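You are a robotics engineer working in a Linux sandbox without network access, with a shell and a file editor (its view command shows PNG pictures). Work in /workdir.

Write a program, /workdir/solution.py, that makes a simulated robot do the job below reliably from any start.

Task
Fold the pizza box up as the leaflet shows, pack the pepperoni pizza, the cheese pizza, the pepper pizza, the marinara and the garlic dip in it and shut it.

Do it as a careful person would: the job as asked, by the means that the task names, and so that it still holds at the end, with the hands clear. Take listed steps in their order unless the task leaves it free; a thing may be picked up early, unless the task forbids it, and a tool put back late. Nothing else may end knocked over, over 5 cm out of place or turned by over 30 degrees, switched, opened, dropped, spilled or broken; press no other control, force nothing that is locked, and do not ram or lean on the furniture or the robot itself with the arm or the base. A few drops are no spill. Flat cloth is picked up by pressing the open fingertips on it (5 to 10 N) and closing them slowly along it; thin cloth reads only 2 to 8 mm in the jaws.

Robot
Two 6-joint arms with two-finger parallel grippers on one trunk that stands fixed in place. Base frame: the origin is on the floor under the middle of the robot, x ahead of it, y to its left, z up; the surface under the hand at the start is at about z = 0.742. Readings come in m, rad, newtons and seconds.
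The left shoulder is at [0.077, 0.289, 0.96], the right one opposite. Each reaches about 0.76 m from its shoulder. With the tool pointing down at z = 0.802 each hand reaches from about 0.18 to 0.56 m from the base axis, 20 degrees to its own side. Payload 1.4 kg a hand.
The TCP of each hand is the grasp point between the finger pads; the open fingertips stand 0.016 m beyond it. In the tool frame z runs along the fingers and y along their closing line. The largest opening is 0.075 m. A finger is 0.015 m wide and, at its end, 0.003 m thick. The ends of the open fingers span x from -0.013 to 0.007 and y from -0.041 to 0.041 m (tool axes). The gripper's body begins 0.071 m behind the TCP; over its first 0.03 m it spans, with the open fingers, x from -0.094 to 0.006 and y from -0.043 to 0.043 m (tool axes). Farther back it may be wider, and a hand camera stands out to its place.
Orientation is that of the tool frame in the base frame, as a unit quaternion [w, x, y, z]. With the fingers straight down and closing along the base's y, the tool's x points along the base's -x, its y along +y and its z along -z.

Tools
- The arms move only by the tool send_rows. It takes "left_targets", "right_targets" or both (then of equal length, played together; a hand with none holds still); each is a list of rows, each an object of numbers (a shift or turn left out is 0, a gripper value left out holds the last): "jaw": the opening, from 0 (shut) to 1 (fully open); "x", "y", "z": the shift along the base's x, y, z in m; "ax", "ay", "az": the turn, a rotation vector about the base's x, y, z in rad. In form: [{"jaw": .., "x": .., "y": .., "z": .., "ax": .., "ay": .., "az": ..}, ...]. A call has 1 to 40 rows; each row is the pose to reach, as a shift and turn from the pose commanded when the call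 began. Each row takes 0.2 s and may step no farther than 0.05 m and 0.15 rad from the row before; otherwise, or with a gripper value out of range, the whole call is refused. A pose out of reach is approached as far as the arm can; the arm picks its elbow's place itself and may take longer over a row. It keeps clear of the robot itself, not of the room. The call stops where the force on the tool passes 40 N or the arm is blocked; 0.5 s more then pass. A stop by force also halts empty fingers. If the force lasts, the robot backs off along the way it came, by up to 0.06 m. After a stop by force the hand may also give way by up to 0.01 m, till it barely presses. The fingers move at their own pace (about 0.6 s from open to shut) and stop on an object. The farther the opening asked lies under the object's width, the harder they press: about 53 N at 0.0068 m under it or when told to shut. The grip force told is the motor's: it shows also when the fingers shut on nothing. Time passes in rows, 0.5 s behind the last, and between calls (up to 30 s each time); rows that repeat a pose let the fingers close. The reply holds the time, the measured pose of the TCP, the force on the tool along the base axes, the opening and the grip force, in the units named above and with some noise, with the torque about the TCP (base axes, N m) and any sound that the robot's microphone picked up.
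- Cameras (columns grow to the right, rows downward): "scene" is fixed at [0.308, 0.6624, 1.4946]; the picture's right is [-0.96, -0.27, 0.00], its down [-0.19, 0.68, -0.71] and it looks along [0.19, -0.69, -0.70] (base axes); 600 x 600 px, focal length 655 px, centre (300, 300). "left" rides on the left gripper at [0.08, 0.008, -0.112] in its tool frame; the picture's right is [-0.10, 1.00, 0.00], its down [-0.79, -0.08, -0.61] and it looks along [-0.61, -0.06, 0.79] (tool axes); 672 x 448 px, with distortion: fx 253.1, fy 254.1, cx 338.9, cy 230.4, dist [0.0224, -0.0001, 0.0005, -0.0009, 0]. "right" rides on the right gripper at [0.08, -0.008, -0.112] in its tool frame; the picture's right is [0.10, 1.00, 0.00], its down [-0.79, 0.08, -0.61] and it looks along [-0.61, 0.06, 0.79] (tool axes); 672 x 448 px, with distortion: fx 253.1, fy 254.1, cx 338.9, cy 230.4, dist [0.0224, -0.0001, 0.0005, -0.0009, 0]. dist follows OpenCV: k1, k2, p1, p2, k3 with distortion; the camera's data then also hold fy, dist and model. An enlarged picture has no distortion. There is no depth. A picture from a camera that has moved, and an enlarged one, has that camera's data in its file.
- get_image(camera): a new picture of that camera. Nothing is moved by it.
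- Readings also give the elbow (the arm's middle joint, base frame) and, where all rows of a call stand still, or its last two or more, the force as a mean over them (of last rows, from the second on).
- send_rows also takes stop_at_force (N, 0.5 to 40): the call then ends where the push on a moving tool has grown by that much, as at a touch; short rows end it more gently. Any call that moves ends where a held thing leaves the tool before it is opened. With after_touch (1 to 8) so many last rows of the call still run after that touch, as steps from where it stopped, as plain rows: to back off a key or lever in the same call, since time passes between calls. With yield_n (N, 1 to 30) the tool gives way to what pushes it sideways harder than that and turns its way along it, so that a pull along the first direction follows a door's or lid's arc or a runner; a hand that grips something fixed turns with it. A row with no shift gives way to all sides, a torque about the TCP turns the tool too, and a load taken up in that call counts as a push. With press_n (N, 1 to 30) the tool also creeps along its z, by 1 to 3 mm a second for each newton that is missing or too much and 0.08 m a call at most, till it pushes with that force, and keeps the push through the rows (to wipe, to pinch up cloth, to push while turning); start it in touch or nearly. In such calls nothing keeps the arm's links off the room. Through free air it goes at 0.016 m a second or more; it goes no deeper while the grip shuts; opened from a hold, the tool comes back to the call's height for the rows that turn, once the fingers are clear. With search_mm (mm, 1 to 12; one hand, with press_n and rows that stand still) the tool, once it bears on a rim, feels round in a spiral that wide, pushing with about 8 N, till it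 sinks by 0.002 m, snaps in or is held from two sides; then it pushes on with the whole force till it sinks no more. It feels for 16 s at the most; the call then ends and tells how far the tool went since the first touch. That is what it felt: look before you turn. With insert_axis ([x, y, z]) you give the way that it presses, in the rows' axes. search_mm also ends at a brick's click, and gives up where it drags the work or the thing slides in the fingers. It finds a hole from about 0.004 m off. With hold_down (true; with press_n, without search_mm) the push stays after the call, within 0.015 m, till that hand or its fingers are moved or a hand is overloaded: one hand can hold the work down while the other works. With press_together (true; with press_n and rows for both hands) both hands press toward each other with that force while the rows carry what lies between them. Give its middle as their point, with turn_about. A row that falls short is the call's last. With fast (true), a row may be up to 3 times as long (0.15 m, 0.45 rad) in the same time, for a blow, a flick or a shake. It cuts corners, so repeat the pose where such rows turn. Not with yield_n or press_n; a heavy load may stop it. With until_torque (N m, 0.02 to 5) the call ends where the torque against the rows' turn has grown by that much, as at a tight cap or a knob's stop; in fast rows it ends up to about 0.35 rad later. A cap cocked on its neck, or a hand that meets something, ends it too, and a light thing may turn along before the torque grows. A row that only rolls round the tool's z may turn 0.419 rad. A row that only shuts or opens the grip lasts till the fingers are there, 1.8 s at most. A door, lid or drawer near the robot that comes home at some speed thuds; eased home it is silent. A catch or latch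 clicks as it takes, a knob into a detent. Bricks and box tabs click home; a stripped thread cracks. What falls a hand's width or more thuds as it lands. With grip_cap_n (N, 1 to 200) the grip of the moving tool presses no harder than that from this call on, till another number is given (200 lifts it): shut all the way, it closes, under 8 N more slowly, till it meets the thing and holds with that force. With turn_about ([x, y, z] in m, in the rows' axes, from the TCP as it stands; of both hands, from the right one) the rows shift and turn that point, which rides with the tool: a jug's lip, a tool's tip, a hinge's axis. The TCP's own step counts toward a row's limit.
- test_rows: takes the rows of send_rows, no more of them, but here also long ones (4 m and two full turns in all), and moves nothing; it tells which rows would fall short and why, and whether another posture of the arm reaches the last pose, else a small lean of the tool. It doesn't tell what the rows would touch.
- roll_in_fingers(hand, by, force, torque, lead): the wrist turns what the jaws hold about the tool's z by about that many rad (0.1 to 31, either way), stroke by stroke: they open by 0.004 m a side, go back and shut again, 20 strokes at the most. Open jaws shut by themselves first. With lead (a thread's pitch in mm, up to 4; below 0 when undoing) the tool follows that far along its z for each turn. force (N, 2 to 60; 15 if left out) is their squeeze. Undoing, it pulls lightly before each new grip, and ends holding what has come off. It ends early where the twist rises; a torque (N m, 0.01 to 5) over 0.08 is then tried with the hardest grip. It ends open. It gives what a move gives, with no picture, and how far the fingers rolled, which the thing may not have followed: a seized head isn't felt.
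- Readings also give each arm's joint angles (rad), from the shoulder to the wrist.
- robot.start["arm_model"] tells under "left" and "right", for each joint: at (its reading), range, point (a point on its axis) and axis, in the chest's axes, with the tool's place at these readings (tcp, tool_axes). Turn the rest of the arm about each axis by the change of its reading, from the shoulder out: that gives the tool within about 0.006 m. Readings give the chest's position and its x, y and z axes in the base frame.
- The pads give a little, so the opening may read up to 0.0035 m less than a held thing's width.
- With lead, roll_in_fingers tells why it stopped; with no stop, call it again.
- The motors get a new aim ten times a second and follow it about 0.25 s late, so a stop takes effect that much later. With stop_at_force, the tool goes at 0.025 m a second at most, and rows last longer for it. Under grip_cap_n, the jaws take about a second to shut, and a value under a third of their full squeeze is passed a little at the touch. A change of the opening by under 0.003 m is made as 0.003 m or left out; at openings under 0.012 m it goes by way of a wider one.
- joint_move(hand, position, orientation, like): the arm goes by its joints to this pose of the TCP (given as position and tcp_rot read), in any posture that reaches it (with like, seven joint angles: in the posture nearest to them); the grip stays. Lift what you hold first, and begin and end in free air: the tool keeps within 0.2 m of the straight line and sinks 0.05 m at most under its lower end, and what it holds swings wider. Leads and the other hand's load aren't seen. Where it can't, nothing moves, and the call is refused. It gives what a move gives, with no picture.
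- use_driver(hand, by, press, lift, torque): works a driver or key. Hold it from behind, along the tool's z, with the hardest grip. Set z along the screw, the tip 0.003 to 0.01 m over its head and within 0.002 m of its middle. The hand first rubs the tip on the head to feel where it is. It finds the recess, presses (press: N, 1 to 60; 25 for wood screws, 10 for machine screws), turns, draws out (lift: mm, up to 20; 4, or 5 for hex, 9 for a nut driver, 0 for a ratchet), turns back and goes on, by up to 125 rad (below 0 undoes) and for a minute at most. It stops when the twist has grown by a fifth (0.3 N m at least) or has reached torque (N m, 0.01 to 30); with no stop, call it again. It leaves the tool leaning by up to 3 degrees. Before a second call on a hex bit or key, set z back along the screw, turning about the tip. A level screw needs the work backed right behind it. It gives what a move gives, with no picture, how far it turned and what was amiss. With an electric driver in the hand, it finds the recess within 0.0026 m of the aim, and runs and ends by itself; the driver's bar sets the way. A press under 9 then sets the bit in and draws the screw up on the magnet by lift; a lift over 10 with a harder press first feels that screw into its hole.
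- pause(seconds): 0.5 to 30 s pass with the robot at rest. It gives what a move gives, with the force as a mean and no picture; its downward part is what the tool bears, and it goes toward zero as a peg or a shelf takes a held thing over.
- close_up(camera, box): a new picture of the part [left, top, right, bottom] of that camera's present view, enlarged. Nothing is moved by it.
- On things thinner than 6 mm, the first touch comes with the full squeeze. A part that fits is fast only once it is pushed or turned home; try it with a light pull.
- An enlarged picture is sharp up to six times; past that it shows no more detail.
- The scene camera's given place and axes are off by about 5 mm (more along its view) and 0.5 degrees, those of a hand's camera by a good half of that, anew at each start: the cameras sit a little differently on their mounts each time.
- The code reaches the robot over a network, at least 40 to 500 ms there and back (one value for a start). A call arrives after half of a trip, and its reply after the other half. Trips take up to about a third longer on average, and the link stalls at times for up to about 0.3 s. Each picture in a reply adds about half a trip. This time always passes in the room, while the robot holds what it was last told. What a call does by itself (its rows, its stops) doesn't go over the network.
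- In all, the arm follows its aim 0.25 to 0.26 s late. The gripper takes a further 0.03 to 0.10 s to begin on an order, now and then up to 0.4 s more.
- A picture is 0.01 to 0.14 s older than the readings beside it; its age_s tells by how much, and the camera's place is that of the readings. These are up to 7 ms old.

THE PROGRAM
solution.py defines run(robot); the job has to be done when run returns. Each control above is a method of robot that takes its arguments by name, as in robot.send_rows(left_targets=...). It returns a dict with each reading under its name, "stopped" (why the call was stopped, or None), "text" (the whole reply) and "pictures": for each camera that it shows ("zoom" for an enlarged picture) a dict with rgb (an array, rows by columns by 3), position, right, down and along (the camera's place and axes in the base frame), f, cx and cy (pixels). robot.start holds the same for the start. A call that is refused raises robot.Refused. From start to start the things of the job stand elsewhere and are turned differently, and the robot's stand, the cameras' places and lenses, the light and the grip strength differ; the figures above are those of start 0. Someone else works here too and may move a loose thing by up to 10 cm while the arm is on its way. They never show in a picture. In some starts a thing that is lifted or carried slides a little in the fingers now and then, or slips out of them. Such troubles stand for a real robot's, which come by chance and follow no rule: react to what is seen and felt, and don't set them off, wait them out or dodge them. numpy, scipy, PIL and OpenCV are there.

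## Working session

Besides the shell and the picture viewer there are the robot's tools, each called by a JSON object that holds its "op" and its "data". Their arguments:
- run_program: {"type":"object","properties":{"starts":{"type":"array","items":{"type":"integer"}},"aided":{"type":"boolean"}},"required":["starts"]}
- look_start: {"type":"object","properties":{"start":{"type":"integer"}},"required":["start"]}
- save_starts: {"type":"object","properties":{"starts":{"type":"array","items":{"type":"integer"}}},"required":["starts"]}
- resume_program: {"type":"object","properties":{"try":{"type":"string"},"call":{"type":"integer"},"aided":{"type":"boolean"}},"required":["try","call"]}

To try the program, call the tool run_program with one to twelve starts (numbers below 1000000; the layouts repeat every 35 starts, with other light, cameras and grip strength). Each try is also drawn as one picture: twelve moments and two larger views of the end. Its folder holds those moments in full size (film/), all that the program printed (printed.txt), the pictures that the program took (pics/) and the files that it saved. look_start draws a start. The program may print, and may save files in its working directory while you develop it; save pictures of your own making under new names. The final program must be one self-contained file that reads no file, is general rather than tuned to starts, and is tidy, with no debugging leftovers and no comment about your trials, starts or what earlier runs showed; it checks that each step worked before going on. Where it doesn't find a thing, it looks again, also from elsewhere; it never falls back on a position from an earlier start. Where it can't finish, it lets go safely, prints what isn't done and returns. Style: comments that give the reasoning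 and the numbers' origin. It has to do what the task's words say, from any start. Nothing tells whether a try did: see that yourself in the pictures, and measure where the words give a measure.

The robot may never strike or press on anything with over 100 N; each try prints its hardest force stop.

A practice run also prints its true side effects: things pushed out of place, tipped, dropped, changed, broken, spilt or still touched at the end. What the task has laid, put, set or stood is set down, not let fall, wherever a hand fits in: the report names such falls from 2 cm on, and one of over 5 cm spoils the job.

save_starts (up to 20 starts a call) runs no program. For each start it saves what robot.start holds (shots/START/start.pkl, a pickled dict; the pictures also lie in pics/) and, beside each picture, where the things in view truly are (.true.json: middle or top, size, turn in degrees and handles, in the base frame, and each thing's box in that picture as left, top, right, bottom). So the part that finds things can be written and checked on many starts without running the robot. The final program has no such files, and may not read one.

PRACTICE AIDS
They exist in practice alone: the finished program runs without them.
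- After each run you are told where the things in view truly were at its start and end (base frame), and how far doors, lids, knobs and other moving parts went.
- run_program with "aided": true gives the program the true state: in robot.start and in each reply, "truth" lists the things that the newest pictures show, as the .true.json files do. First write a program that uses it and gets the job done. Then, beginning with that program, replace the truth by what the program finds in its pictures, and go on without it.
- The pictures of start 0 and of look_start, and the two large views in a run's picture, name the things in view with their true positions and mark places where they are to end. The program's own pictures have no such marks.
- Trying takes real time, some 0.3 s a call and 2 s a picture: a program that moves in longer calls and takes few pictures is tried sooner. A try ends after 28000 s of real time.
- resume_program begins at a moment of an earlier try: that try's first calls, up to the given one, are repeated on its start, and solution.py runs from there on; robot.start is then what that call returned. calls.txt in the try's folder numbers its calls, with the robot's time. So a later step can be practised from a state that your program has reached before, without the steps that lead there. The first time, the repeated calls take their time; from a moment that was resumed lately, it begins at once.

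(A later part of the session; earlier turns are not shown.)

{"op": "run_program", "data": {"starts": [175,176,178,183,153,155,157,158,163,166,168,170], "aided": true}}

```text
start 175: the program ran to its end; ended at 2934 s after 882 calls; force stops 1, the hardest at 75 N; side effects: none; picture: runs/103_start175/film.png
truly, at the start (base frame, m): pizza box middle [0.313, -0.191, 0.741], turned -96.0 degrees; pepperoni pizza middle [0.594, 0.025, 0.757], turned -93.0 degrees; pizza box inside top [0.315, -0.191, 0.742], turned -96.0 degrees; cheese pizza middle [0.521, 0.03, 0.757], turned -91.0 degrees; pepper pizza middle [0.447, 0.034, 0.757], turned -94.0 degrees; marinara middle [0.377, 0.079, 0.758], turned -94.0 degrees; garlic dip middle [0.372, -0.001, 0.758], turned -94.0 degrees; pizza box left side middle [0.325, -0.075, 0.741], turned to 0.0 degrees (shut 90.0, open 0.0); pizza box front wall middle [0.213, -0.18, 0.741], turned to -0.0 degrees (shut 90.0, open 0.0); pizza box left front ear middle [0.223, -0.065, 0.741], turned to -0.0 degrees (shut 90.0, open 0.0); pizza box wall top middle [0.185, -0.177, 0.741], turned to -0.0 degrees (shut 90.0, open 0.0); pizza box back wall middle [0.414, -0.201, 0.741], turned to -0.0 degrees (shut 90.0, open 0.0); pizza box left back ear middle [0.425, -0.085, 0.741], turned to 0.0 degrees (shut 90.0, open 0.0); pizza box inner wall middle [0.158, -0.175, 0.741], turned to -0.0 degrees (shut 90.0, open 0.0); pizza box right side middle [0.302, -0.306, 0.741], turned to 0.0 degrees (shut 90.0, open 0.0); orange t-shirt middle [0.44, 0.286, 0.766], its own corners (two of the hem, then the upper outer ends) [[0.457, 0.229, 0.745], [0.414, 0.259, 0.741], [0.474, 0.292, 0.74], [0.295, 0.299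, 0.746]], the middle of its top edge [0.406, 0.329, 0.741], 20% lying open
truly, at the end (base frame, m): pizza box middle [0.348, -0.192, 0.741], turned -69.0 degrees; pepperoni pizza middle [0.357, -0.137, 0.752], turned 22.0 degrees; pizza box inside top [0.349, -0.191, 0.742], turned -69.0 degrees; cheese pizza middle [0.375, -0.188, 0.752], turned 20.0 degrees; garlic dip middle [0.299, -0.167, 0.753], turned -23.0 degrees; folded orange t-shirt middle [0.339, -0.475, 0.77], turned -94.0 degrees; pizza box right side middle [0.381, -0.277, 0.765], turned to 89.6 degrees (shut 90.0, open 0.0); pizza box right lid wing middle [0.383, -0.271, 0.768], turned to 91.1 degrees (shut 90.0, open 0.0); folded orange t-shirt middle [0.336, -0.483, 0.749], turned -97.0 degrees; orange t-shirt middle [0.44, 0.286, 0.766], its own corners (two of the hem, then the upper outer ends) [[0.457, 0.229, 0.745], [0.414, 0.259, 0.741], [0.474, 0.292, 0.74], [0.295, 0.299, 0.746]], the middle of its top edge [0.406, 0.329, 0.741], 20% lying open; pizza box wall top middle [0.279, -0.218, 0.79], turned to 88.0 degrees (shut 90.0, open 0.0); pizza box front wall middle [0.276, -0.22, 0.765], turned to 89.4 degrees (shut 90.0, open 0.0); pizza box lid flap middle [0.287, -0.215, 0.764], turned to 85.2 degrees (shut 90.0, open 0.0); pizza box lid middle [0.354, -0.189, 0.787], turned to 94.5 degrees (shut 90.0, open 0.0); pizza box right back ear middle [0.439, -0.225, 0.765], turned to 89.4 degrees (shut 90.0, open 0.0); pizza box back wall middle [0.42, -0.164, 0.765], turned to 87.6 degrees (shut 90.0, open 0.0)
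truly, parts that move: pizza box left side turns from 90 (shut) to 0 (open) degrees: 0 at the start, -0.2 to 152.5 on the way, 89.6 at the end; pizza box front wall turns from 90 (shut) to 0 (open) degrees: -0 at the start, -4.3 to 90.7 on the way, 89.4 at the end; pizza box left front ear turns from 90 (shut) to 0 (open) degrees: -0 at the start, -45.8 to 137.6 on the way, 89.6 at the end; pizza box wall top turns from 90 (shut) to 0 (open) degrees: -0 at the start, -0.4 to 90 on the way, 88 at the end; pizza box back wall turns from 90 (shut) to 0 (open) degrees: -0 at the start, -1.3 to 90.5 on the way, 87.6 at the end; pizza box left back ear turns from 90 (shut) to 0 (open) degrees: 0 at the start, -46.3 to 146.6 on the way, 89.4 at the end; pizza box inner wall turns from 90 (shut) to 0 (open) degrees: -0 at the start, -0 to 155 on the way, 91.2 at the end; pizza box right side turns from 90 (shut) to 0 (open) degrees: 0 at the start, 0 to 148.6 on the way, 89.6 at the end
Trouble when trying to fold the left side up: stopped in row 1 (right hand): the force on the tool passed its limit at 75 N (the readings are from after the stop); the commanded pose is now the measured one
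Trouble when trying to pack the pepper pizza: the pepper pizza isn't in the right hand

start 176: the program ran to its end; ended at 2677 s after 850 calls; force stops 1, the hardest at 40 N; side effects: none; picture: runs/103_start176/film.png
truly, at the start (base frame, m): pizza box middle [0.388, -0.152, 0.736], turned -93.0 degrees; pepperoni pizza middle [0.556, 0.12, 0.752], turned -90.0 degrees; pizza box inside top [0.389, -0.152, 0.738], turned -93.0 degrees; cheese pizza middle [0.482, 0.121, 0.752], turned -88.0 degrees; pepper pizza middle [0.408, 0.122, 0.752], turned -91.0 degrees; marinara middle [0.337, 0.164, 0.753], turned -91.0 degrees; garlic dip middle [0.335, 0.084, 0.753], turned -91.0 degrees; wooden serving board middle [0.441, 0.122, 0.739], turned -91.0 degrees; pizza box front wall middle [0.287, -0.147, 0.736], turned to -0.0 degrees (shut 90.0, open 0.0); orange t-shirt middle [0.348, 0.368, 0.761], its own corners (two of the hem, then the upper outer ends) [[0.37, 0.313, 0.74], [0.324, 0.339, 0.736], [0.382, 0.377, 0.736], [0.202, 0.369, 0.742]], the middle of its top edge [0.31, 0.409, 0.736], 20% lying open; pizza box left front ear middle [0.291, -0.031, 0.736], turned to -0.0 degrees (shut 90.0, open 0.0); pizza box wall top middle [0.259, -0.146, 0.736], turned to -0.0 degrees (shut 90.0, open 0.0); pizza box left side middle [0.394, -0.036, 0.736], turned to 0.0 degrees (shut 90.0, open 0.0); pizza box inner wall middle [0.231, -0.144, 0.736], turned to 0.0 degrees (shut 90.0, open 0.0); yo-yo middle [0.553, 0.25, 0.751], turned -91.0 degrees; pizza box right front ear middle [0.28, -0.263, 0.736], turned to -0.0 degrees (shut 90.0, open 0.0)
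truly, at the end (base frame, m): pizza box middle [0.342, -0.146, 0.736], turned -76.0 degrees; pizza box inside top [0.344, -0.145, 0.738], turned -76.0 degrees; pepper pizza middle [0.383, -0.194, 0.747], turned -168.0 degrees; marinara middle [0.316, -0.194, 0.748], turned -127.0 degrees; garlic dip middle [0.296, -0.116, 0.748], turned 12.0 degrees; folded orange t-shirt middle [0.292, -0.419, 0.766], turned -90.0 degrees; orange t-shirt middle [0.348, 0.368, 0.761], its own corners (two of the hem, then the upper outer ends) [[0.37, 0.313, 0.74], [0.324, 0.339, 0.736], [0.382, 0.377, 0.736], [0.202, 0.369, 0.742]], the middle of its top edge [0.31, 0.409, 0.736], 20% lying open; folded orange t-shirt middle [0.295, -0.421, 0.745], turned -93.0 degrees; pizza box right side middle [0.364, -0.235, 0.761], turned to 89.2 degrees (shut 90.0, open 0.0); pizza box right lid wing middle [0.367, -0.228, 0.766], turned to 93.8 degrees (shut 90.0, open 0.0); pizza box right front ear middle [0.286, -0.224, 0.761], turned to 89.6 degrees (shut 90.0, open 0.0); pizza box wall top middle [0.271, -0.163, 0.785], turned to 85.9 degrees (shut 90.0, open 0.0); pizza box right back ear middle [0.429, -0.19, 0.761], turned to 89.4 degrees (shut 90.0, open 0.0); pizza box lid flap middle [0.279, -0.161, 0.765], turned to 87.1 degrees (shut 90.0, open 0.0); pizza box lid middle [0.349, -0.144, 0.785], turned to 92.6 degrees (shut 90.0, open 0.0); pizza box inner wall middle [0.275, -0.162, 0.761], turned to 93.2 degrees (shut 90.0, open 0.0)
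truly, parts that move: pizza box front wall turns from 90 (shut) to 0 (open) degrees: -0 at the start, -4.3 to 90.7 on the way, 89.4 at the end; pizza box left front ear turns from 90 (shut) to 0 (open) degrees: -0 at the start, -47.2 to 137.7 on the way, 89.6 at the end; pizza box wall top turns from 90 (shut) to 0 (open) degrees: -0 at the start, -0.4 to 88 on the way, 85.9 at the end; pizza box left side turns from 90 (shut) to 0 (open) degrees: 0 at the start, 0 to 152.9 on the way, 89.2 at the end; pizza box inner wall turns from 90 (shut) to 0 (open) degrees: 0 at the start, 0 to 154.9 on the way, 93.2 at the end; pizza box right front ear turns from 90 (shut) to 0 (open) degrees: -0 at the start, -35.9 to 140.3 on the way, 89.6 at the end; pizza box right side turns from 90 (shut) to 0 (open) degrees: 0 at the start, 0 to 150.1 on the way, 89.2 at the end; pizza box right back ear turns from 90 (shut) to 0 (open) degrees: 0 at the start, -36.4 to 154.5 on the way, 89.4 at the end
Trouble when trying to fold the left side up: stopped in row 9 (right hand): the force on the tool passed its limit at 40 N (the readings are from after the stop); the commanded pose is now the measured one

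start 178: the program ran to its end; ended at 2835 s after 814 calls; force stops 0; side effects: none; picture: runs/103_start178/film.png
truly, at the start (base frame, m): pizza box middle [0.332, -0.103, 0.737], turned -89.0 degrees; pepperoni pizza middle [0.594, 0.15, 0.753], turned -93.0 degrees; pizza box inside top [0.333, -0.103, 0.739], turned -89.0 degrees; cheese pizza middle [0.521, 0.155, 0.753], turned -91.0 degrees; pepper pizza middle [0.447, 0.16, 0.753], turned -94.0 degrees; marinara middle [0.378, 0.204, 0.754], turned -94.0 degrees; garlic dip middle [0.372, 0.125, 0.754], turned -94.0 degrees; pizza box front wall middle [0.23, -0.105, 0.737], turned to -0.0 degrees (shut 90.0, open 0.0); pizza box left front ear middle [0.227, 0.011, 0.737], turned to -0.0 degrees (shut 90.0, open 0.0); pizza box wall top middle [0.203, -0.105, 0.737], turned to -0.0 degrees (shut 90.0, open 0.0); pizza box left side middle [0.33, 0.013, 0.737], turned to 0.0 degrees (shut 90.0, open 0.0); pizza box inner wall middle [0.175, -0.106, 0.737], turned to 0.0 degrees (shut 90.0, open 0.0); pizza box back wall middle [0.433, -0.101, 0.737], turned to -0.0 degrees (shut 90.0, open 0.0); pizza box right front ear middle [0.231, -0.221, 0.737], turned to -0.0 degrees (shut 90.0, open 0.0); pizza box left back ear middle [0.43, 0.015, 0.737], turned to 0.0 degrees (shut 90.0, open 0.0); pizza box right side middle [0.334, -0.219, 0.737], turned to 0.0 degrees (shut 90.0, open 0.0)
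truly, at the end (base frame, m): pizza box middle [0.351, -0.101, 0.737], turned -78.0 degrees; pizza box inside top [0.352, -0.101, 0.739], turned -78.0 degrees; pepper pizza middle [0.391, -0.152, 0.748], turned 12.0 degrees; marinara middle [0.323, -0.148, 0.749], turned 8.0 degrees; garlic dip middle [0.306, -0.07, 0.749], turned 7.0 degrees; folded orange t-shirt middle [0.314, -0.365, 0.767], turned -96.0 degrees; orange t-shirt middle [0.4, 0.408, 0.762], its own corners (two of the hem, then the upper outer ends) [[0.419, 0.351, 0.742], [0.374, 0.38, 0.738], [0.434, 0.415, 0.737], [0.254, 0.417, 0.743]], the middle of its top edge [0.364, 0.45, 0.738], 20% lying open; folded orange t-shirt middle [0.313, -0.373, 0.746], turned -97.0 degrees; pizza box right side middle [0.37, -0.191, 0.762], turned to 90.2 degrees (shut 90.0, open 0.0); pizza box right lid wing middle [0.373, -0.184, 0.766], turned to 93.8 degrees (shut 90.0, open 0.0); pizza box right front ear middle [0.292, -0.178, 0.762], turned to 89.6 degrees (shut 90.0, open 0.0); prize tray middle [0.539, -0.363, 0.751], turned -94.0 degrees; pizza box wall top middle [0.279, -0.117, 0.787], turned to 86.9 degrees (shut 90.0, open 0.0); pizza box right back ear middle [0.436, -0.148, 0.762], turned to 89.4 degrees (shut 90.0, open 0.0); pizza box lid flap middle [0.287, -0.115, 0.763], turned to 86.0 degrees (shut 90.0, open 0.0); pizza box inner wall middle [0.283, -0.116, 0.763], turned to 92.3 degrees (shut 90.0, open 0.0)
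truly, parts that move: pizza box front wall turns from 90 (shut) to 0 (open) degrees: -0 at the start, -0.2 to 90.7 on the way, 89.4 at the end; pizza box left front ear turns from 90 (shut) to 0 (open) degrees: -0 at the start, -54.7 to 137.2 on the way, 89.6 at the end; pizza box wall top turns from 90 (shut) to 0 (open) degrees: -0 at the start, -0.3 to 88.9 on the way, 86.9 at the end; pizza box left side turns from 90 (shut) to 0 (open) degrees: 0 at the start, 0 to 155 on the way, 89.5 at the end; pizza box inner wall turns from 90 (shut) to 0 (open) degrees: 0 at the start, 0 to 154.9 on the way, 92.3 at the end; pizza box back wall turns from 90 (shut) to 0 (open) degrees: -0 at the start, -5.6 to 90.5 on the way, 87.5 at the end; pizza box right front ear turns from 90 (shut) to 0 (open) degrees: -0 at the start, -53.3 to 139.9 on the way, 89.6 at the end; pizza box left back ear turns from 90 (shut) to 0 (open) degrees: 0 at the start, -55.1 to 152.1 on the way, 89.4 at the end

start 183: the program ran to its end; ended at 2938 s after 922 calls; force stops 0; side effects: none; picture: runs/103_start183/film.png
truly, at the start (base frame, m): pizza box middle [0.366, -0.204, 0.739], turned -100.0 degrees; pepperoni pizza middle [0.534, 0.052, 0.755], turned -91.0 degrees; pizza box inside top [0.368, -0.204, 0.74], turned -100.0 degrees; cheese pizza middle [0.46, 0.054, 0.755], turned -89.0 degrees; pepper pizza middle [0.386, 0.056, 0.755], turned -92.0 degrees; marinara middle [0.315, 0.098, 0.756], turned -91.0 degrees; garlic dip middle [0.313, 0.018, 0.756], turned -91.0 degrees; pizza box right side middle [0.347, -0.318, 0.739], turned to 0.0 degrees (shut 90.0, open 0.0); pizza box back wall middle [0.466, -0.221, 0.739], turned to -0.0 degrees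 (shut 90.0, open 0.0); pizza box front wall middle [0.267, -0.187, 0.739], turned to -0.0 degrees (shut 90.0, open 0.0); pizza box right back ear middle [0.446, -0.335, 0.739], turned to 0.0 degrees (shut 90.0, open 0.0); pizza box right front ear middle [0.246, -0.301, 0.739], turned to -0.0 degrees (shut 90.0, open 0.0); pizza box wall top middle [0.239, -0.182, 0.739], turned to -0.0 degrees (shut 90.0, open 0.0); pizza box left side middle [0.386, -0.089, 0.739], turned to 0.0 degrees (shut 90.0, open 0.0); orange t-shirt middle [0.338, 0.302, 0.764], its own corners (two of the hem, then the upper outer ends) [[0.361, 0.247, 0.743], [0.315, 0.273, 0.739], [0.372, 0.312, 0.738], [0.192, 0.301, 0.744]], the middle of its top edge [0.3, 0.342, 0.739], 20% lying open; pizza box inner wall middle [0.212, -0.178, 0.739], turned to 0.0 degrees (shut 90.0, open 0.0)
truly, at the end (base frame, m): pizza box middle [0.349, -0.21, 0.739], turned -67.0 degrees; pepperoni pizza middle [0.356, -0.154, 0.75], turned 23.0 degrees; pizza box inside top [0.351, -0.209, 0.74], turned -67.0 degrees; cheese pizza middle [0.38, -0.202, 0.75], turned -157.0 degrees; marinara middle [0.33, -0.263, 0.751], turned -18.0 degrees; garlic dip middle [0.298, -0.185, 0.751], turned -19.0 degrees; orange t-shirt middle [0.338, 0.302, 0.764], its own corners (two of the hem, then the upper outer ends) [[0.361, 0.247, 0.743], [0.315, 0.273, 0.739], [0.372, 0.312, 0.738], [0.192, 0.301, 0.744]], the middle of its top edge [0.3, 0.342, 0.739], 20% lying open; folded orange t-shirt middle [0.308, -0.469, 0.768], turned -90.0 degrees; pizza box right side middle [0.385, -0.294, 0.763], turned to 89.4 degrees (shut 90.0, open 0.0); pizza box right lid wing middle [0.388, -0.288, 0.768], turned to 90.1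 degrees (shut 90.0, open 0.0); pizza box wall top middle [0.282, -0.239, 0.788], turned to 87.0 degrees (shut 90.0, open 0.0); folded orange t-shirt middle [0.307, -0.476, 0.748], turned -92.0 degrees; pizza box lid flap middle [0.289, -0.236, 0.765], turned to 86.0 degrees (shut 90.0, open 0.0); pizza box front wall middle [0.279, -0.24, 0.763], turned to 89.4 degrees (shut 90.0, open 0.0); pizza box inner wall middle [0.285, -0.238, 0.764], turned to 92.1 degrees (shut 90.0, open 0.0); pizza box lid middle [0.356, -0.207, 0.786], turned to 93.7 degrees (shut 90.0, open 0.0)
truly, parts that move: pizza box right side turns from 90 (shut) to 0 (open) degrees: 0 at the start, 0 to 151.2 on the way, 89.4 at the end; pizza box back wall turns from 90 (shut) to 0 (open) degrees: -0 at the start, -1.2 to 90.5 on the way, 87.5 at the end; pizza box front wall turns from 90 (shut) to 0 (open) degrees: -0 at the start, -1.1 to 90.7 on the way, 89.4 at the end; pizza box right back ear turns from 90 (shut) to 0 (open) degrees: 0 at the start, -41.5 to 155.3 on the way, 89.4 at the end; pizza box right front ear turns from 90 (shut) to 0 (open) degrees: -0 at the start, -41 to 140.1 on the way, 89.6 at the end; pizza box wall top turns from 90 (shut) to 0 (open) degrees: -0 at the start, -0.4 to 89.1 on the way, 87 at the end; pizza box left side turns from 90 (shut) to 0 (open) degrees: 0 at the start, 0 to 155.9 on the way, 89.4 at the end; pizza box inner wall turns from 90 (shut) to 0 (open) degrees: 0 at the start, 0 to 154.8 on the way, 92.1 at the end

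start 153: the program ran to its end; ended at 2678 s after 814 calls; force stops 1, the hardest at 40 N; side effects: none; picture: runs/103_start153/film.png
truly, at the start (base frame, m): pizza box middle [0.344, -0.1, 0.744], turned -100.0 degrees; pepperoni pizza middle [0.632, 0.144, 0.76], turned -91.0 degrees; pizza box inside top [0.345, -0.1, 0.745], turned -100.0 degrees; cheese pizza middle [0.558, 0.146, 0.76], turned -89.0 degrees; pepper pizza middle [0.484, 0.148, 0.76], turned -92.0 degrees; marinara middle [0.413, 0.19, 0.761], turned -91.0 degrees; garlic dip middle [0.411, 0.11, 0.761], turned -91.0 degrees; pizza box front wall middle [0.244, -0.082, 0.744], turned to -0.0 degrees (shut 90.0, open 0.0); pizza box wall top middle [0.217, -0.077, 0.744], turned to -0.0 degrees (shut 90.0, open 0.0); pizza box inner wall middle [0.19, -0.072, 0.744], turned to -0.0 degrees (shut 90.0, open 0.0); pizza box left front ear middle [0.264, 0.033, 0.744], turned to -0.0 degrees (shut 90.0, open 0.0); pizza box left side middle [0.364, 0.015, 0.744], turned to 0.0 degrees (shut 90.0, open 0.0); pizza box right front ear middle [0.222, -0.196, 0.744], turned to -0.0 degrees (shut 90.0, open 0.0); wooden serving board middle [0.517, 0.147, 0.746], turned -91.0 degrees; pizza box right side middle [0.323, -0.214, 0.744], turned to 0.0 degrees (shut 90.0, open 0.0); orange t-shirt middle [0.426, 0.394, 0.769], its own corners (two of the hem, then the upper outer ends) [[0.448, 0.338, 0.748], [0.402, 0.365, 0.744], [0.46, 0.403, 0.743], [0.28, 0.396, 0.749]], the middle of its top edge [0.389, 0.435, 0.744], 20% lying open
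truly, at the end (base frame, m): pizza box middle [0.35, -0.106, 0.744], turned -78.0 degrees; pizza box inside top [0.352, -0.106, 0.745], turned -78.0 degrees; cheese pizza middle [0.379, -0.108, 0.755], turned 10.0 degrees; pepper pizza middle [0.39, -0.158, 0.755], turned 11.0 degrees; marinara middle [0.322, -0.154, 0.756], turned 11.0 degrees; garlic dip middle [0.306, -0.075, 0.756], turned 8.0 degrees; folded orange t-shirt middle [0.38, -0.374, 0.773], turned -91.0 degrees; folded orange t-shirt middle [0.378, -0.382, 0.753], turned -93.0 degrees; orange t-shirt middle [0.426, 0.394, 0.769], its own corners (two of the hem, then the upper outer ends) [[0.448, 0.338, 0.748], [0.402, 0.365, 0.744], [0.46, 0.403, 0.743], [0.28, 0.396, 0.749]], the middle of its top edge [0.389, 0.435, 0.744], 20% lying open; pizza box right side middle [0.369, -0.196, 0.768], turned to 89.9 degrees (shut 90.0, open 0.0); pizza box right lid wing middle [0.372, -0.189, 0.772], turned to 93.0 degrees (shut 90.0, open 0.0); pizza box right front ear middle [0.291, -0.182, 0.768], turned to 89.6 degrees (shut 90.0, open 0.0); pizza box wall top middle [0.278, -0.121, 0.793], turned to 86.8 degrees (shut 90.0, open 0.0); pizza box lid flap middle [0.286, -0.119, 0.769], turned to 85.9 degrees (shut 90.0, open 0.0); pizza box inner wall middle [0.282, -0.12, 0.769], turned to 92.3 degrees (shut 90.0, open 0.0); pizza box front wall middle [0.275, -0.122, 0.768], turned to 89.4 degrees (shut 90.0, open 0.0)
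truly, parts that move: pizza box front wall turns from 90 (shut) to 0 (open) degrees: -0 at the start, -0 to 90.7 on the way, 89.4 at the end; pizza box wall top turns from 90 (shut) to 0 (open) degrees: -0 at the start, -0 to 88.8 on the way, 86.8 at the end; pizza box inner wall turns from 90 (shut) to 0 (open) degrees: -0 at the start, -0 to 154.9 on the way, 92.3 at the end; pizza box left front ear turns from 90 (shut) to 0 (open) degrees: -0 at the start, -53.1 to 137.4 on the way, 89.6 at the end; pizza box left side turns from 90 (shut) to 0 (open) degrees: 0 at the start, 0 to 154.6 on the way, 89.7 at the end; pizza box right front ear turns from 90 (shut) to 0 (open) degrees: -0 at the start, -27.8 to 140.5 on the way, 89.6 at the end; pizza box right side turns from 90 (shut) to 0 (open) degrees: 0 at the start, 0 to 147.6 on the way, 89.9 at the end; pizza box right back ear turns from 90 (shut) to 0 (open) degrees: 0 at the start, -27.8 to 152.9 on the way, 90 at the end

start 155: the program ran to its end; ended at 2712 s after 858 calls; force stops 0; side effects: none; picture: runs/103_start155/film.png
truly, at the start (base frame, m): pizza box middle [0.465, -0.183, 0.745], turned -87.0 degrees; pepperoni pizza middle [0.61, 0.11, 0.761], turned -83.0 degrees; pizza box inside top [0.467, -0.183, 0.746], turned -87.0 degrees; cheese pizza middle [0.537, 0.102, 0.761], turned -81.0 degrees; pepper pizza middle [0.463, 0.094, 0.761], turned -84.0 degrees; marinara middle [0.387, 0.126, 0.762], turned -84.0 degrees; garlic dip middle [0.396, 0.046, 0.762], turned -84.0 degrees; orange t-shirt middle [0.373, 0.33, 0.77], its own corners (two of the hem, then the upper outer ends) [[0.402, 0.278, 0.749], [0.353, 0.298, 0.745], [0.405, 0.343, 0.744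], [0.228, 0.313, 0.75]], the middle of its top edge [0.331, 0.365, 0.745], 20% lying open; wooden serving board middle [0.496, 0.097, 0.747], turned -84.0 degrees; pizza box left front ear middle [0.357, -0.073, 0.745], turned to -0.0 degrees (shut 90.0, open 0.0); pizza box inner wall middle [0.308, -0.191, 0.745], turned to 0.0 degrees (shut 90.0, open 0.0); pizza box wall top middle [0.336, -0.19, 0.745], turned to -0.0 degrees (shut 90.0, open 0.0); pizza box front wall middle [0.364, -0.188, 0.745], turned to -0.0 degrees (shut 90.0, open 0.0); yo-yo middle [0.591, 0.238, 0.759], turned -84.0 degrees; pizza box left side middle [0.459, -0.067, 0.745], turned to 0.0 degrees (shut 90.0, open 0.0); crayons middle [0.57, 0.342, 0.753], turned -78.0 degrees
truly, at the end (base frame, m): pizza box middle [0.338, -0.185, 0.745], turned -79.0 degrees; pepperoni pizza middle [0.356, -0.132, 0.756], turned 12.0 degrees; pizza box inside top [0.34, -0.185, 0.746], turned -79.0 degrees; cheese pizza middle [0.37, -0.184, 0.756], turned 12.0 degrees; marinara middle [0.31, -0.234, 0.757], turned 19.0 degrees; orange t-shirt middle [0.373, 0.33, 0.77], its own corners (two of the hem, then the upper outer ends) [[0.402, 0.278, 0.749], [0.353, 0.298, 0.745], [0.405, 0.343, 0.744], [0.228, 0.313, 0.75]], the middle of its top edge [0.331, 0.365, 0.745], 20% lying open; pizza box right side middle [0.356, -0.275, 0.769], turned to 89.6 degrees (shut 90.0, open 0.0); pizza box right lid wing middle [0.36, -0.269, 0.772], turned to 90.8 degrees (shut 90.0, open 0.0); pizza box right front ear middle [0.278, -0.261, 0.77], turned to 89.6 degrees (shut 90.0, open 0.0); folded orange t-shirt middle [0.429, -0.446, 0.774], turned -85.0 degrees; folded orange t-shirt middle [0.428, -0.45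, 0.754], turned -86.0 degrees; pizza box wall top middle [0.266, -0.2, 0.794], turned to 86.4 degrees (shut 90.0, open 0.0); pizza box right back ear middle [0.423, -0.234, 0.769], turned to 89.4 degrees (shut 90.0, open 0.0); pizza box lid middle [0.345, -0.184, 0.791], turned to 94.7 degrees (shut 90.0, open 0.0); pizza box inner wall middle [0.27, -0.199, 0.77], turned to 92.8 degrees (shut 90.0, open 0.0); pizza box front wall middle [0.263, -0.201, 0.769], turned to 89.4 degrees (shut 90.0, open 0.0)
truly, parts that move: pizza box left front ear turns from 90 (shut) to 0 (open) degrees: -0 at the start, -49.8 to 138.1 on the way, 89.6 at the end; pizza box inner wall turns from 90 (shut) to 0 (open) degrees: 0 at the start, 0 to 155 on the way, 92.8 at the end; pizza box wall top turns from 90 (shut) to 0 (open) degrees: -0 at the start, -0 to 88.3 on the way, 86.4 at the end; pizza box front wall turns from 90 (shut) to 0 (open) degrees: -0 at the start, -0.3 to 90.7 on the way, 89.4 at the end; pizza box left side turns from 90 (shut) to 0 (open) degrees: 0 at the start, 0 to 153.6 on the way, 89.6 at the end; pizza box right front ear turns from 90 (shut) to 0 (open) degrees: -0 at the start, -41.7 to 139.8 on the way, 89.6 at the end; pizza box right side turns from 90 (shut) to 0 (open) degrees: 0 at the start, 0 to 151.4 on the way, 89.6 at the end; pizza box left back ear turns from 90 (shut) to 0 (open) degrees: 0 at the start, -50.2 to 146.4 on the way, 89.4 at the end

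start 157: the program ran to its end; ended at 2816 s after 879 calls; force stops 1, the hardest at 40 N; side effects: none; picture: runs/103_start157/film.png
truly, at the start (base frame, m): pizza box middle [0.345, -0.076, 0.745], turned -86.0 degrees; pepperoni pizza middle [0.644, 0.163, 0.76], turned -89.0 degrees; pizza box inside top [0.347, -0.076, 0.746], turned -86.0 degrees; cheese pizza middle [0.57, 0.162, 0.76], turned -87.0 degrees; pepper pizza middle [0.496, 0.161, 0.76], turned -90.0 degrees; marinara middle [0.423, 0.2, 0.762], turned -89.0 degrees; garlic dip middle [0.424, 0.12, 0.762], turned -89.0 degrees; pizza box front wall middle [0.244, -0.084, 0.745], turned to -0.0 degrees (shut 90.0, open 0.0); pizza box right side middle [0.354, -0.192, 0.745], turned to 0.0 degrees (shut 90.0, open 0.0); pizza box wall top middle [0.216, -0.086, 0.745], turned to -0.0 degrees (shut 90.0, open 0.0); pizza box right front ear middle [0.252, -0.199, 0.745], turned to -0.0 degrees (shut 90.0, open 0.0); pizza box back wall middle [0.446, -0.069, 0.745], turned to -0.0 degrees (shut 90.0, open 0.0); pizza box inner wall middle [0.189, -0.088, 0.745], turned to -0.0 degrees (shut 90.0, open 0.0); pizza box left side middle [0.337, 0.04, 0.745], turned to 0.0 degrees (shut 90.0, open 0.0); pizza box right back ear middle [0.454, -0.184, 0.745], turned to 0.0 degrees (shut 90.0, open 0.0); pizza box left front ear middle [0.235, 0.032, 0.745], turned to -0.0 degrees (shut 90.0, open 0.0)
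truly, at the end (base frame, m): pizza box middle [0.341, -0.072, 0.745], turned -78.0 degrees; pizza box inside top [0.343, -0.072, 0.746], turned -78.0 degrees; cheese pizza middle [0.369, -0.073, 0.755], turned 9.0 degrees; pepper pizza middle [0.381, -0.122, 0.755], turned 10.0 degrees; marinara middle [0.314, -0.119, 0.757], turned 11.0 degrees; folded orange t-shirt middle [0.41, -0.363, 0.774], turned -88.0 degrees; folded orange t-shirt middle [0.408, -0.371, 0.753], turned -91.0 degrees; orange t-shirt middle [0.429, 0.405, 0.77], its own corners (two of the hem, then the upper outer ends) [[0.453, 0.35, 0.749], [0.406, 0.376, 0.745], [0.463, 0.415, 0.744], [0.283, 0.403, 0.75]], the middle of its top edge [0.391, 0.445, 0.745], 20% lying open; pizza box right side middle [0.361, -0.162, 0.769], turned to 89.6 degrees (shut 90.0, open 0.0); pizza box right lid wing middle [0.364, -0.156, 0.773], turned to 90.7 degrees (shut 90.0, open 0.0); pizza box right front ear middle [0.283, -0.148, 0.769], turned to 89.6 degrees (shut 90.0, open 0.0); pizza box wall top middle [0.269, -0.087, 0.794], turned to 91.7 degrees (shut 90.0, open 0.0); pizza box front wall middle [0.266, -0.088, 0.769], turned to 89.4 degrees (shut 90.0, open 0.0); pizza box inner wall middle [0.273, -0.087, 0.769], turned to 87.5 degrees (shut 90.0, open 0.0); pizza box lid flap middle [0.278, -0.086, 0.769], turned to 85.5 degrees (shut 90.0, open 0.0); pizza box lid middle [0.348, -0.071, 0.791], turned to 94.2 degrees (shut 90.0, open 0.0)
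truly, parts that move: pizza box front wall turns from 90 (shut) to 0 (open) degrees: -0 at the start, -1.2 to 90.7 on the way, 89.4 at the end; pizza box right side turns from 90 (shut) to 0 (open) degrees: 0 at the start, 0 to 150.4 on the way, 89.6 at the end; pizza box wall top turns from 90 (shut) to 0 (open) degrees: -0 at the start, -0.1 to 93.8 on the way, 91.7 at the end; pizza box right front ear turns from 90 (shut) to 0 (open) degrees: -0 at the start, -37.6 to 139.7 on the way, 89.6 at the end; pizza box back wall turns from 90 (shut) to 0 (open) degrees: -0 at the start, -5.1 to 90.5 on the way, 87.5 at the end; pizza box inner wall turns from 90 (shut) to 0 (open) degrees: -0 at the start, -0 to 154.9 on the way, 87.5 at the end; pizza box left side turns from 90 (shut) to 0 (open) degrees: 0 at the start, 0 to 154 on the way, 89.6 at the end; pizza box right back ear turns from 90 (shut) to 0 (open) degrees: 0 at the start, -38.1 to 152.3 on the way, 89.4 at the end
Trouble when trying to fold the lid's front flap: stopped in row 3 (right hand): the force on the tool passed its limit at 40 N (the readings are from after the stop); the commanded pose is now the measured one

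start 158: the program ran to its end; ended at 2741 s after 823 calls; force stops 0; side effects: none; picture: runs/103_start158/film.png
truly, at the start (base frame, m): pizza box middle [0.407, -0.207, 0.741], turned -93.0 degrees; pepperoni pizza middle [0.594, 0.042, 0.757], turned -90.0 degrees; pizza box inside top [0.408, -0.207, 0.742], turned -93.0 degrees; cheese pizza middle [0.52, 0.042, 0.757], turned -88.0 degrees; pepper pizza middle [0.446, 0.043, 0.757], turned -91.0 degrees; marinara middle [0.374, 0.083, 0.758], turned -90.0 degrees; garlic dip middle [0.374, 0.003, 0.758], turned -90.0 degrees; pizza box front wall middle [0.306, -0.202, 0.741], turned to -0.0 degrees (shut 90.0, open 0.0); pizza box wall top middle [0.278, -0.2, 0.741], turned to -0.0 degrees (shut 90.0, open 0.0); pizza box inner wall middle [0.25, -0.199, 0.741], turned to 0.0 degrees (shut 90.0, open 0.0); pizza box left front ear middle [0.311, -0.086, 0.741], turned to -0.0 degrees (shut 90.0, open 0.0); pizza box left side middle [0.413, -0.091, 0.741], turned to 0.0 degrees (shut 90.0, open 0.0); pizza box right front ear middle [0.298, -0.317, 0.741], turned to -0.0 degrees (shut 90.0, open 0.0); pizza box right side middle [0.4, -0.323, 0.741], turned to 0.0 degrees (shut 90.0, open 0.0); pizza box back wall middle [0.508, -0.213, 0.741], turned to -0.0 degrees (shut 90.0, open 0.0); pizza box left back ear middle [0.514, -0.097, 0.741], turned to 0.0 degrees (shut 90.0, open 0.0)
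truly, at the end (base frame, m): pizza box middle [0.344, -0.204, 0.741], turned -69.0 degrees; pizza box inside top [0.346, -0.203, 0.742], turned -69.0 degrees; cheese pizza middle [0.374, -0.196, 0.752], turned 22.0 degrees; pepper pizza middle [0.391, -0.245, 0.752], turned -158.0 degrees; marinara middle [0.324, -0.255, 0.753], turned -19.0 degrees; garlic dip middle [0.295, -0.178, 0.753], turned -20.0 degrees; folded orange t-shirt middle [0.351, -0.48, 0.77], turned -89.0 degrees; pizza box right lid wing middle [0.379, -0.282, 0.771], turned to 92.8 degrees (shut 90.0, open 0.0); pizza box right side middle [0.378, -0.289, 0.765], turned to 89.5 degrees (shut 90.0, open 0.0); orange t-shirt middle [0.384, 0.288, 0.766], its own corners (two of the hem, then the upper outer ends) [[0.406, 0.233, 0.745], [0.36, 0.259, 0.741], [0.417, 0.297, 0.74], [0.238, 0.288, 0.746]], the middle of its top edge [0.346, 0.328, 0.741], 20% lying open; pizza box wall top middle [0.276, -0.23, 0.79], turned to 86.4 degrees (shut 90.0, open 0.0); folded orange t-shirt middle [0.349, -0.488, 0.75], turned -92.0 degrees; pizza box lid flap middle [0.283, -0.227, 0.769], turned to 86.8 degrees (shut 90.0, open 0.0); pizza box inner wall middle [0.279, -0.229, 0.766], turned to 92.7 degrees (shut 90.0, open 0.0); pizza box front wall middle [0.273, -0.232, 0.765], turned to 89.4 degrees (shut 90.0, open 0.0); pizza box lid middle [0.351, -0.201, 0.789], turned to 92.8 degrees (shut 90.0, open 0.0)
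truly, parts that move: pizza box front wall turns from 90 (shut) to 0 (open) degrees: -0 at the start, -1.1 to 90.7 on the way, 89.4 at the end; pizza box wall top turns from 90 (shut) to 0 (open) degrees: -0 at the start, -0.2 to 88.5 on the way, 86.4 at the end; pizza box inner wall turns from 90 (shut) to 0 (open) degrees: 0 at the start, 0 to 154.9 on the way, 92.7 at the end; pizza box left front ear turns from 90 (shut) to 0 (open) degrees: -0 at the start, -44.9 to 137.6 on the way, 89.6 at the end; pizza box left side turns from 90 (shut) to 0 (open) degrees: 0 at the start, 0 to 152.3 on the way, 89.3 at the end; pizza box right front ear turns from 90 (shut) to 0 (open) degrees: -0 at the start, -23.8 to 140.3 on the way, 89.6 at the end; pizza box right side turns from 90 (shut) to 0 (open) degrees: 0 at the start, 0 to 146.3 on the way, 89.5 at the end; pizza box back wall turns from 90 (shut) to 0 (open) degrees: -0 at the start, -1.2 to 90.5 on the way, 87.4 at the end

start 163: the program ran to its end; ended at 2578 s after 811 calls; force stops 0; side effects: none; picture: runs/103_start163/film.png
truly, at the start (base frame, m): pizza box middle [0.378, -0.231, 0.732], turned -84.0 degrees; pepperoni pizza middle [0.582, 0.022, 0.748], turned -91.0 degrees; pizza box inside top [0.38, -0.231, 0.734], turned -84.0 degrees; cheese pizza middle [0.508, 0.025, 0.748], turned -89.0 degrees; pepper pizza middle [0.434, 0.028, 0.748], turned -92.0 degrees; marinara middle [0.363, 0.07, 0.749], turned -92.0 degrees; garlic dip middle [0.36, -0.01, 0.749], turned -92.0 degrees; pizza box left side middle [0.365, -0.115, 0.732], turned to 0.0 degrees (shut 90.0, open 0.0); pizza box left front ear middle [0.263, -0.127, 0.732], turned to -0.0 degrees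 (shut 90.0, open 0.0); pizza box front wall middle [0.277, -0.242, 0.732], turned to -0.0 degrees (shut 90.0, open 0.0); pizza box wall top middle [0.25, -0.245, 0.732], turned to -0.0 degrees (shut 90.0, open 0.0); pizza box left back ear middle [0.465, -0.104, 0.732], turned to 0.0 degrees (shut 90.0, open 0.0); pizza box back wall middle [0.479, -0.22, 0.732], turned to -0.0 degrees (shut 90.0, open 0.0); pizza box inner wall middle [0.222, -0.248, 0.732], turned to 0.0 degrees (shut 90.0, open 0.0); pizza box right side middle [0.391, -0.346, 0.732], turned to 0.0 degrees (shut 90.0, open 0.0); pizza box right front ear middle [0.289, -0.357, 0.732], turned to -0.0 degrees (shut 90.0, open 0.0)
truly, at the end (base frame, m): pizza box middle [0.347, -0.228, 0.732], turned -68.0 degrees; pepperoni pizza middle [0.355, -0.171, 0.743], turned -157.0 degrees; pizza box inside top [0.349, -0.227, 0.734], turned -68.0 degrees; cheese pizza middle [0.379, -0.22, 0.743], turned -158.0 degrees; pepper pizza middle [0.394, -0.269, 0.743], turned -159.0 degrees; garlic dip middle [0.299, -0.205, 0.744], turned -1.0 degrees; pizza box right lid wing middle [0.383, -0.306, 0.762], turned to 93.3 degrees (shut 90.0, open 0.0); pizza box right side middle [0.381, -0.313, 0.757], turned to 89.3 degrees (shut 90.0, open 0.0); pizza box wall top middle [0.279, -0.255, 0.782], turned to 84.7 degrees (shut 90.0, open 0.0); folded orange t-shirt middle [0.324, -0.492, 0.762], turned -91.0 degrees; orange t-shirt middle [0.378, 0.274, 0.757], its own corners (two of the hem, then the upper outer ends) [[0.399, 0.218, 0.736], [0.354, 0.246, 0.732], [0.412, 0.283, 0.732], [0.232, 0.278, 0.738]], the middle of its top edge [0.342, 0.316, 0.732], 20% lying open; pizza box lid flap middle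 [0.287, -0.252, 0.76], turned to 86.5 degrees (shut 90.0, open 0.0); pizza box lid middle [0.354, -0.225, 0.78], turned to 93.1 degrees (shut 90.0, open 0.0); pizza box inner wall middle [0.283, -0.254, 0.758], turned to 94.4 degrees (shut 90.0, open 0.0); pizza box front wall middle [0.276, -0.256, 0.757], turned to 89.4 degrees (shut 90.0, open 0.0); folded orange t-shirt middle [0.321, -0.5, 0.741], turned -93.0 degrees
truly, parts that move: pizza box left side turns from 90 (shut) to 0 (open) degrees: 0 at the start, 0 to 151.5 on the way, 89.3 at the end; pizza box left front ear turns from 90 (shut) to 0 (open) degrees: -0 at the start, -42.1 to 137.4 on the way, 89.6 at the end; pizza box front wall turns from 90 (shut) to 0 (open) degrees: -0 at the start, -1.3 to 90.7 on the way, 89.4 at the end; pizza box wall top turns from 90 (shut) to 0 (open) degrees: -0 at the start, -0.1 to 86.8 on the way, 84.7 at the end; pizza box left back ear turns from 90 (shut) to 0 (open) degrees: 0 at the start, -42.6 to 147 on the way, 89.4 at the end; pizza box back wall turns from 90 (shut) to 0 (open) degrees: -0 at the start, -1.3 to 90.5 on the way, 87.5 at the end; pizza box inner wall turns from 90 (shut) to 0 (open) degrees: 0 at the start, 0 to 155.1 on the way, 94.4 at the end; pizza box right side turns from 90 (shut) to 0 (open) degrees: 0 at the start, 0 to 152 on the way, 89.3 at the end

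start 166: the program ran to its end; ended at 2738 s after 806 calls; force stops 0; side effects: none; picture: runs/103_start166/film.png
truly, at the start (base frame, m): pizza box middle [0.369, -0.137, 0.743], turned -82.0 degrees; pepperoni pizza middle [0.578, 0.116, 0.759], turned -91.0 degrees; pizza box inside top [0.371, -0.137, 0.745], turned -82.0 degrees; cheese pizza middle [0.504, 0.119, 0.759], turned -89.0 degrees; pepper pizza middle [0.43, 0.122, 0.759], turned -92.0 degrees; marinara middle [0.359, 0.164, 0.76], turned -92.0 degrees; garlic dip middle [0.356, 0.084, 0.76], turned -92.0 degrees; pizza box front wall middle [0.269, -0.151, 0.743], turned to -0.0 degrees (shut 90.0, open 0.0); pizza box wall top middle [0.241, -0.154, 0.743], turned to -0.0 degrees (shut 90.0, open 0.0); pizza box left front ear middle [0.252, -0.036, 0.743], turned to -0.0 degrees (shut 90.0, open 0.0); pizza box inner wall middle [0.214, -0.158, 0.743], turned to 0.0 degrees (shut 90.0, open 0.0); pizza box left side middle [0.353, -0.022, 0.743], turned to 0.0 degrees (shut 90.0, open 0.0); pizza box right front ear middle [0.283, -0.266, 0.743], turned to -0.0 degrees (shut 90.0, open 0.0); pizza box right side middle [0.385, -0.252, 0.743], turned to 0.0 degrees (shut 90.0, open 0.0); pizza box back wall middle [0.469, -0.123, 0.743], turned to -0.0 degrees (shut 90.0, open 0.0); pizza box left back ear middle [0.453, -0.009, 0.743], turned to 0.0 degrees (shut 90.0, open 0.0)
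truly, at the end (base frame, m): pizza box middle [0.347, -0.128, 0.743], turned -67.0 degrees; pepperoni pizza middle [0.355, -0.074, 0.754], turned 23.0 degrees; pizza box inside top [0.349, -0.127, 0.745], turned -67.0 degrees; marinara middle [0.329, -0.181, 0.755], turned 20.0 degrees; folded orange t-shirt middle [0.319, -0.398, 0.773], turned -91.0 degrees; orange t-shirt middle [0.375, 0.368, 0.768], its own corners (two of the hem, then the upper outer ends) [[0.396, 0.312, 0.747], [0.35, 0.34, 0.743], [0.409, 0.377, 0.743], [0.229, 0.373, 0.749]], the middle of its top edge [0.338, 0.41, 0.743], 20% lying open; folded orange t-shirt middle [0.316, -0.406, 0.752], turned -94.0 degrees; pizza box right front ear middle [0.304, -0.214, 0.768], turned to 89.6 degrees (shut 90.0, open 0.0); pizza box right side middle [0.383, -0.212, 0.768], turned to 90.2 degrees (shut 90.0, open 0.0); pizza box right lid wing middle [0.385, -0.205, 0.77], turned to 93.0 degrees (shut 90.0, open 0.0); pizza box wall top middle [0.279, -0.157, 0.792], turned to 87.8 degrees (shut 90.0, open 0.0); pizza box front wall middle [0.276, -0.158, 0.768], turned to 89.4 degrees (shut 90.0, open 0.0); pizza box inner wall middle [0.283, -0.155, 0.768], turned to 91.4 degrees (shut 90.0, open 0.0); prize tray middle [0.538, -0.398, 0.757], turned -92.0 degrees; pizza box lid flap middle [0.287, -0.153, 0.765], turned to 84.7 degrees (shut 90.0, open 0.0); pizza box lid middle [0.354, -0.125, 0.789], turned to 95.0 degrees (shut 90.0, open 0.0)
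truly, parts that move: pizza box front wall turns from 90 (shut) to 0 (open) degrees: -0 at the start, -1.3 to 90.7 on the way, 89.4 at the end; pizza box wall top turns from 90 (shut) to 0 (open) degrees: -0 at the start, -0.3 to 89.8 on the way, 87.8 at the end; pizza box left front ear turns from 90 (shut) to 0 (open) degrees: -0 at the start, -43.1 to 138 on the way, 89.6 at the end; pizza box inner wall turns from 90 (shut) to 0 (open) degrees: 0 at the start, 0 to 155.1 on the way, 91.4 at the end; pizza box left side turns from 90 (shut) to 0 (open) degrees: 0 at the start, 0 to 151.8 on the way, 89.7 at the end; pizza box right front ear turns from 90 (shut) to 0 (open) degrees: -0 at the start, -27.8 to 139.9 on the way, 89.6 at the end; pizza box right side turns from 90 (shut) to 0 (open) degrees: 0 at the start, 0 to 147.9 on the way, 90.2 at the end; pizza box back wall turns from 90 (shut) to 0 (open) degrees: -0 at the start, -2.5 to 90.5 on the way, 87.6 at the end
Trouble when trying to pack the cheese pizza: the cheese pizza isn't in the left hand

start 168: the program ran to its end; ended at 2845 s after 829 calls; force stops 0; side effects: none; picture: runs/103_start168/film.png
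truly, at the start (base frame, m): pizza box middle [0.283, -0.133, 0.732], turned -100.0 degrees; pepperoni pizza middle [0.57, 0.086, 0.747], turned -93.0 degrees; pizza box inside top [0.285, -0.133, 0.733], turned -100.0 degrees; cheese pizza middle [0.496, 0.091, 0.747], turned -91.0 degrees; pepper pizza middle [0.422, 0.095, 0.747], turned -94.0 degrees; marinara middle [0.353, 0.139, 0.749], turned -93.0 degrees; garlic dip middle [0.348, 0.059, 0.749], turned -93.0 degrees; pizza box back wall middle [0.383, -0.151, 0.732], turned to -0.0 degrees (shut 90.0, open 0.0); pizza box left side middle [0.304, -0.018, 0.732], turned to 0.0 degrees (shut 90.0, open 0.0); pizza box left back ear middle [0.403, -0.037, 0.732], turned to 0.0 degrees (shut 90.0, open 0.0); pizza box front wall middle [0.183, -0.114, 0.732], turned to -0.0 degrees (shut 90.0, open 0.0); pizza box right side middle [0.262, -0.247, 0.732], turned to 0.0 degrees (shut 90.0, open 0.0); wooden serving board middle [0.455, 0.093, 0.734], turned -93.0 degrees; pizza box right back ear middle [0.361, -0.265, 0.732], turned to 0.0 degrees (shut 90.0, open 0.0); pizza box wall top middle [0.156, -0.109, 0.732], turned to -0.0 degrees (shut 90.0, open 0.0); pizza box left front ear middle [0.203, 0.0, 0.732], turned to -0.0 degrees (shut 90.0, open 0.0)
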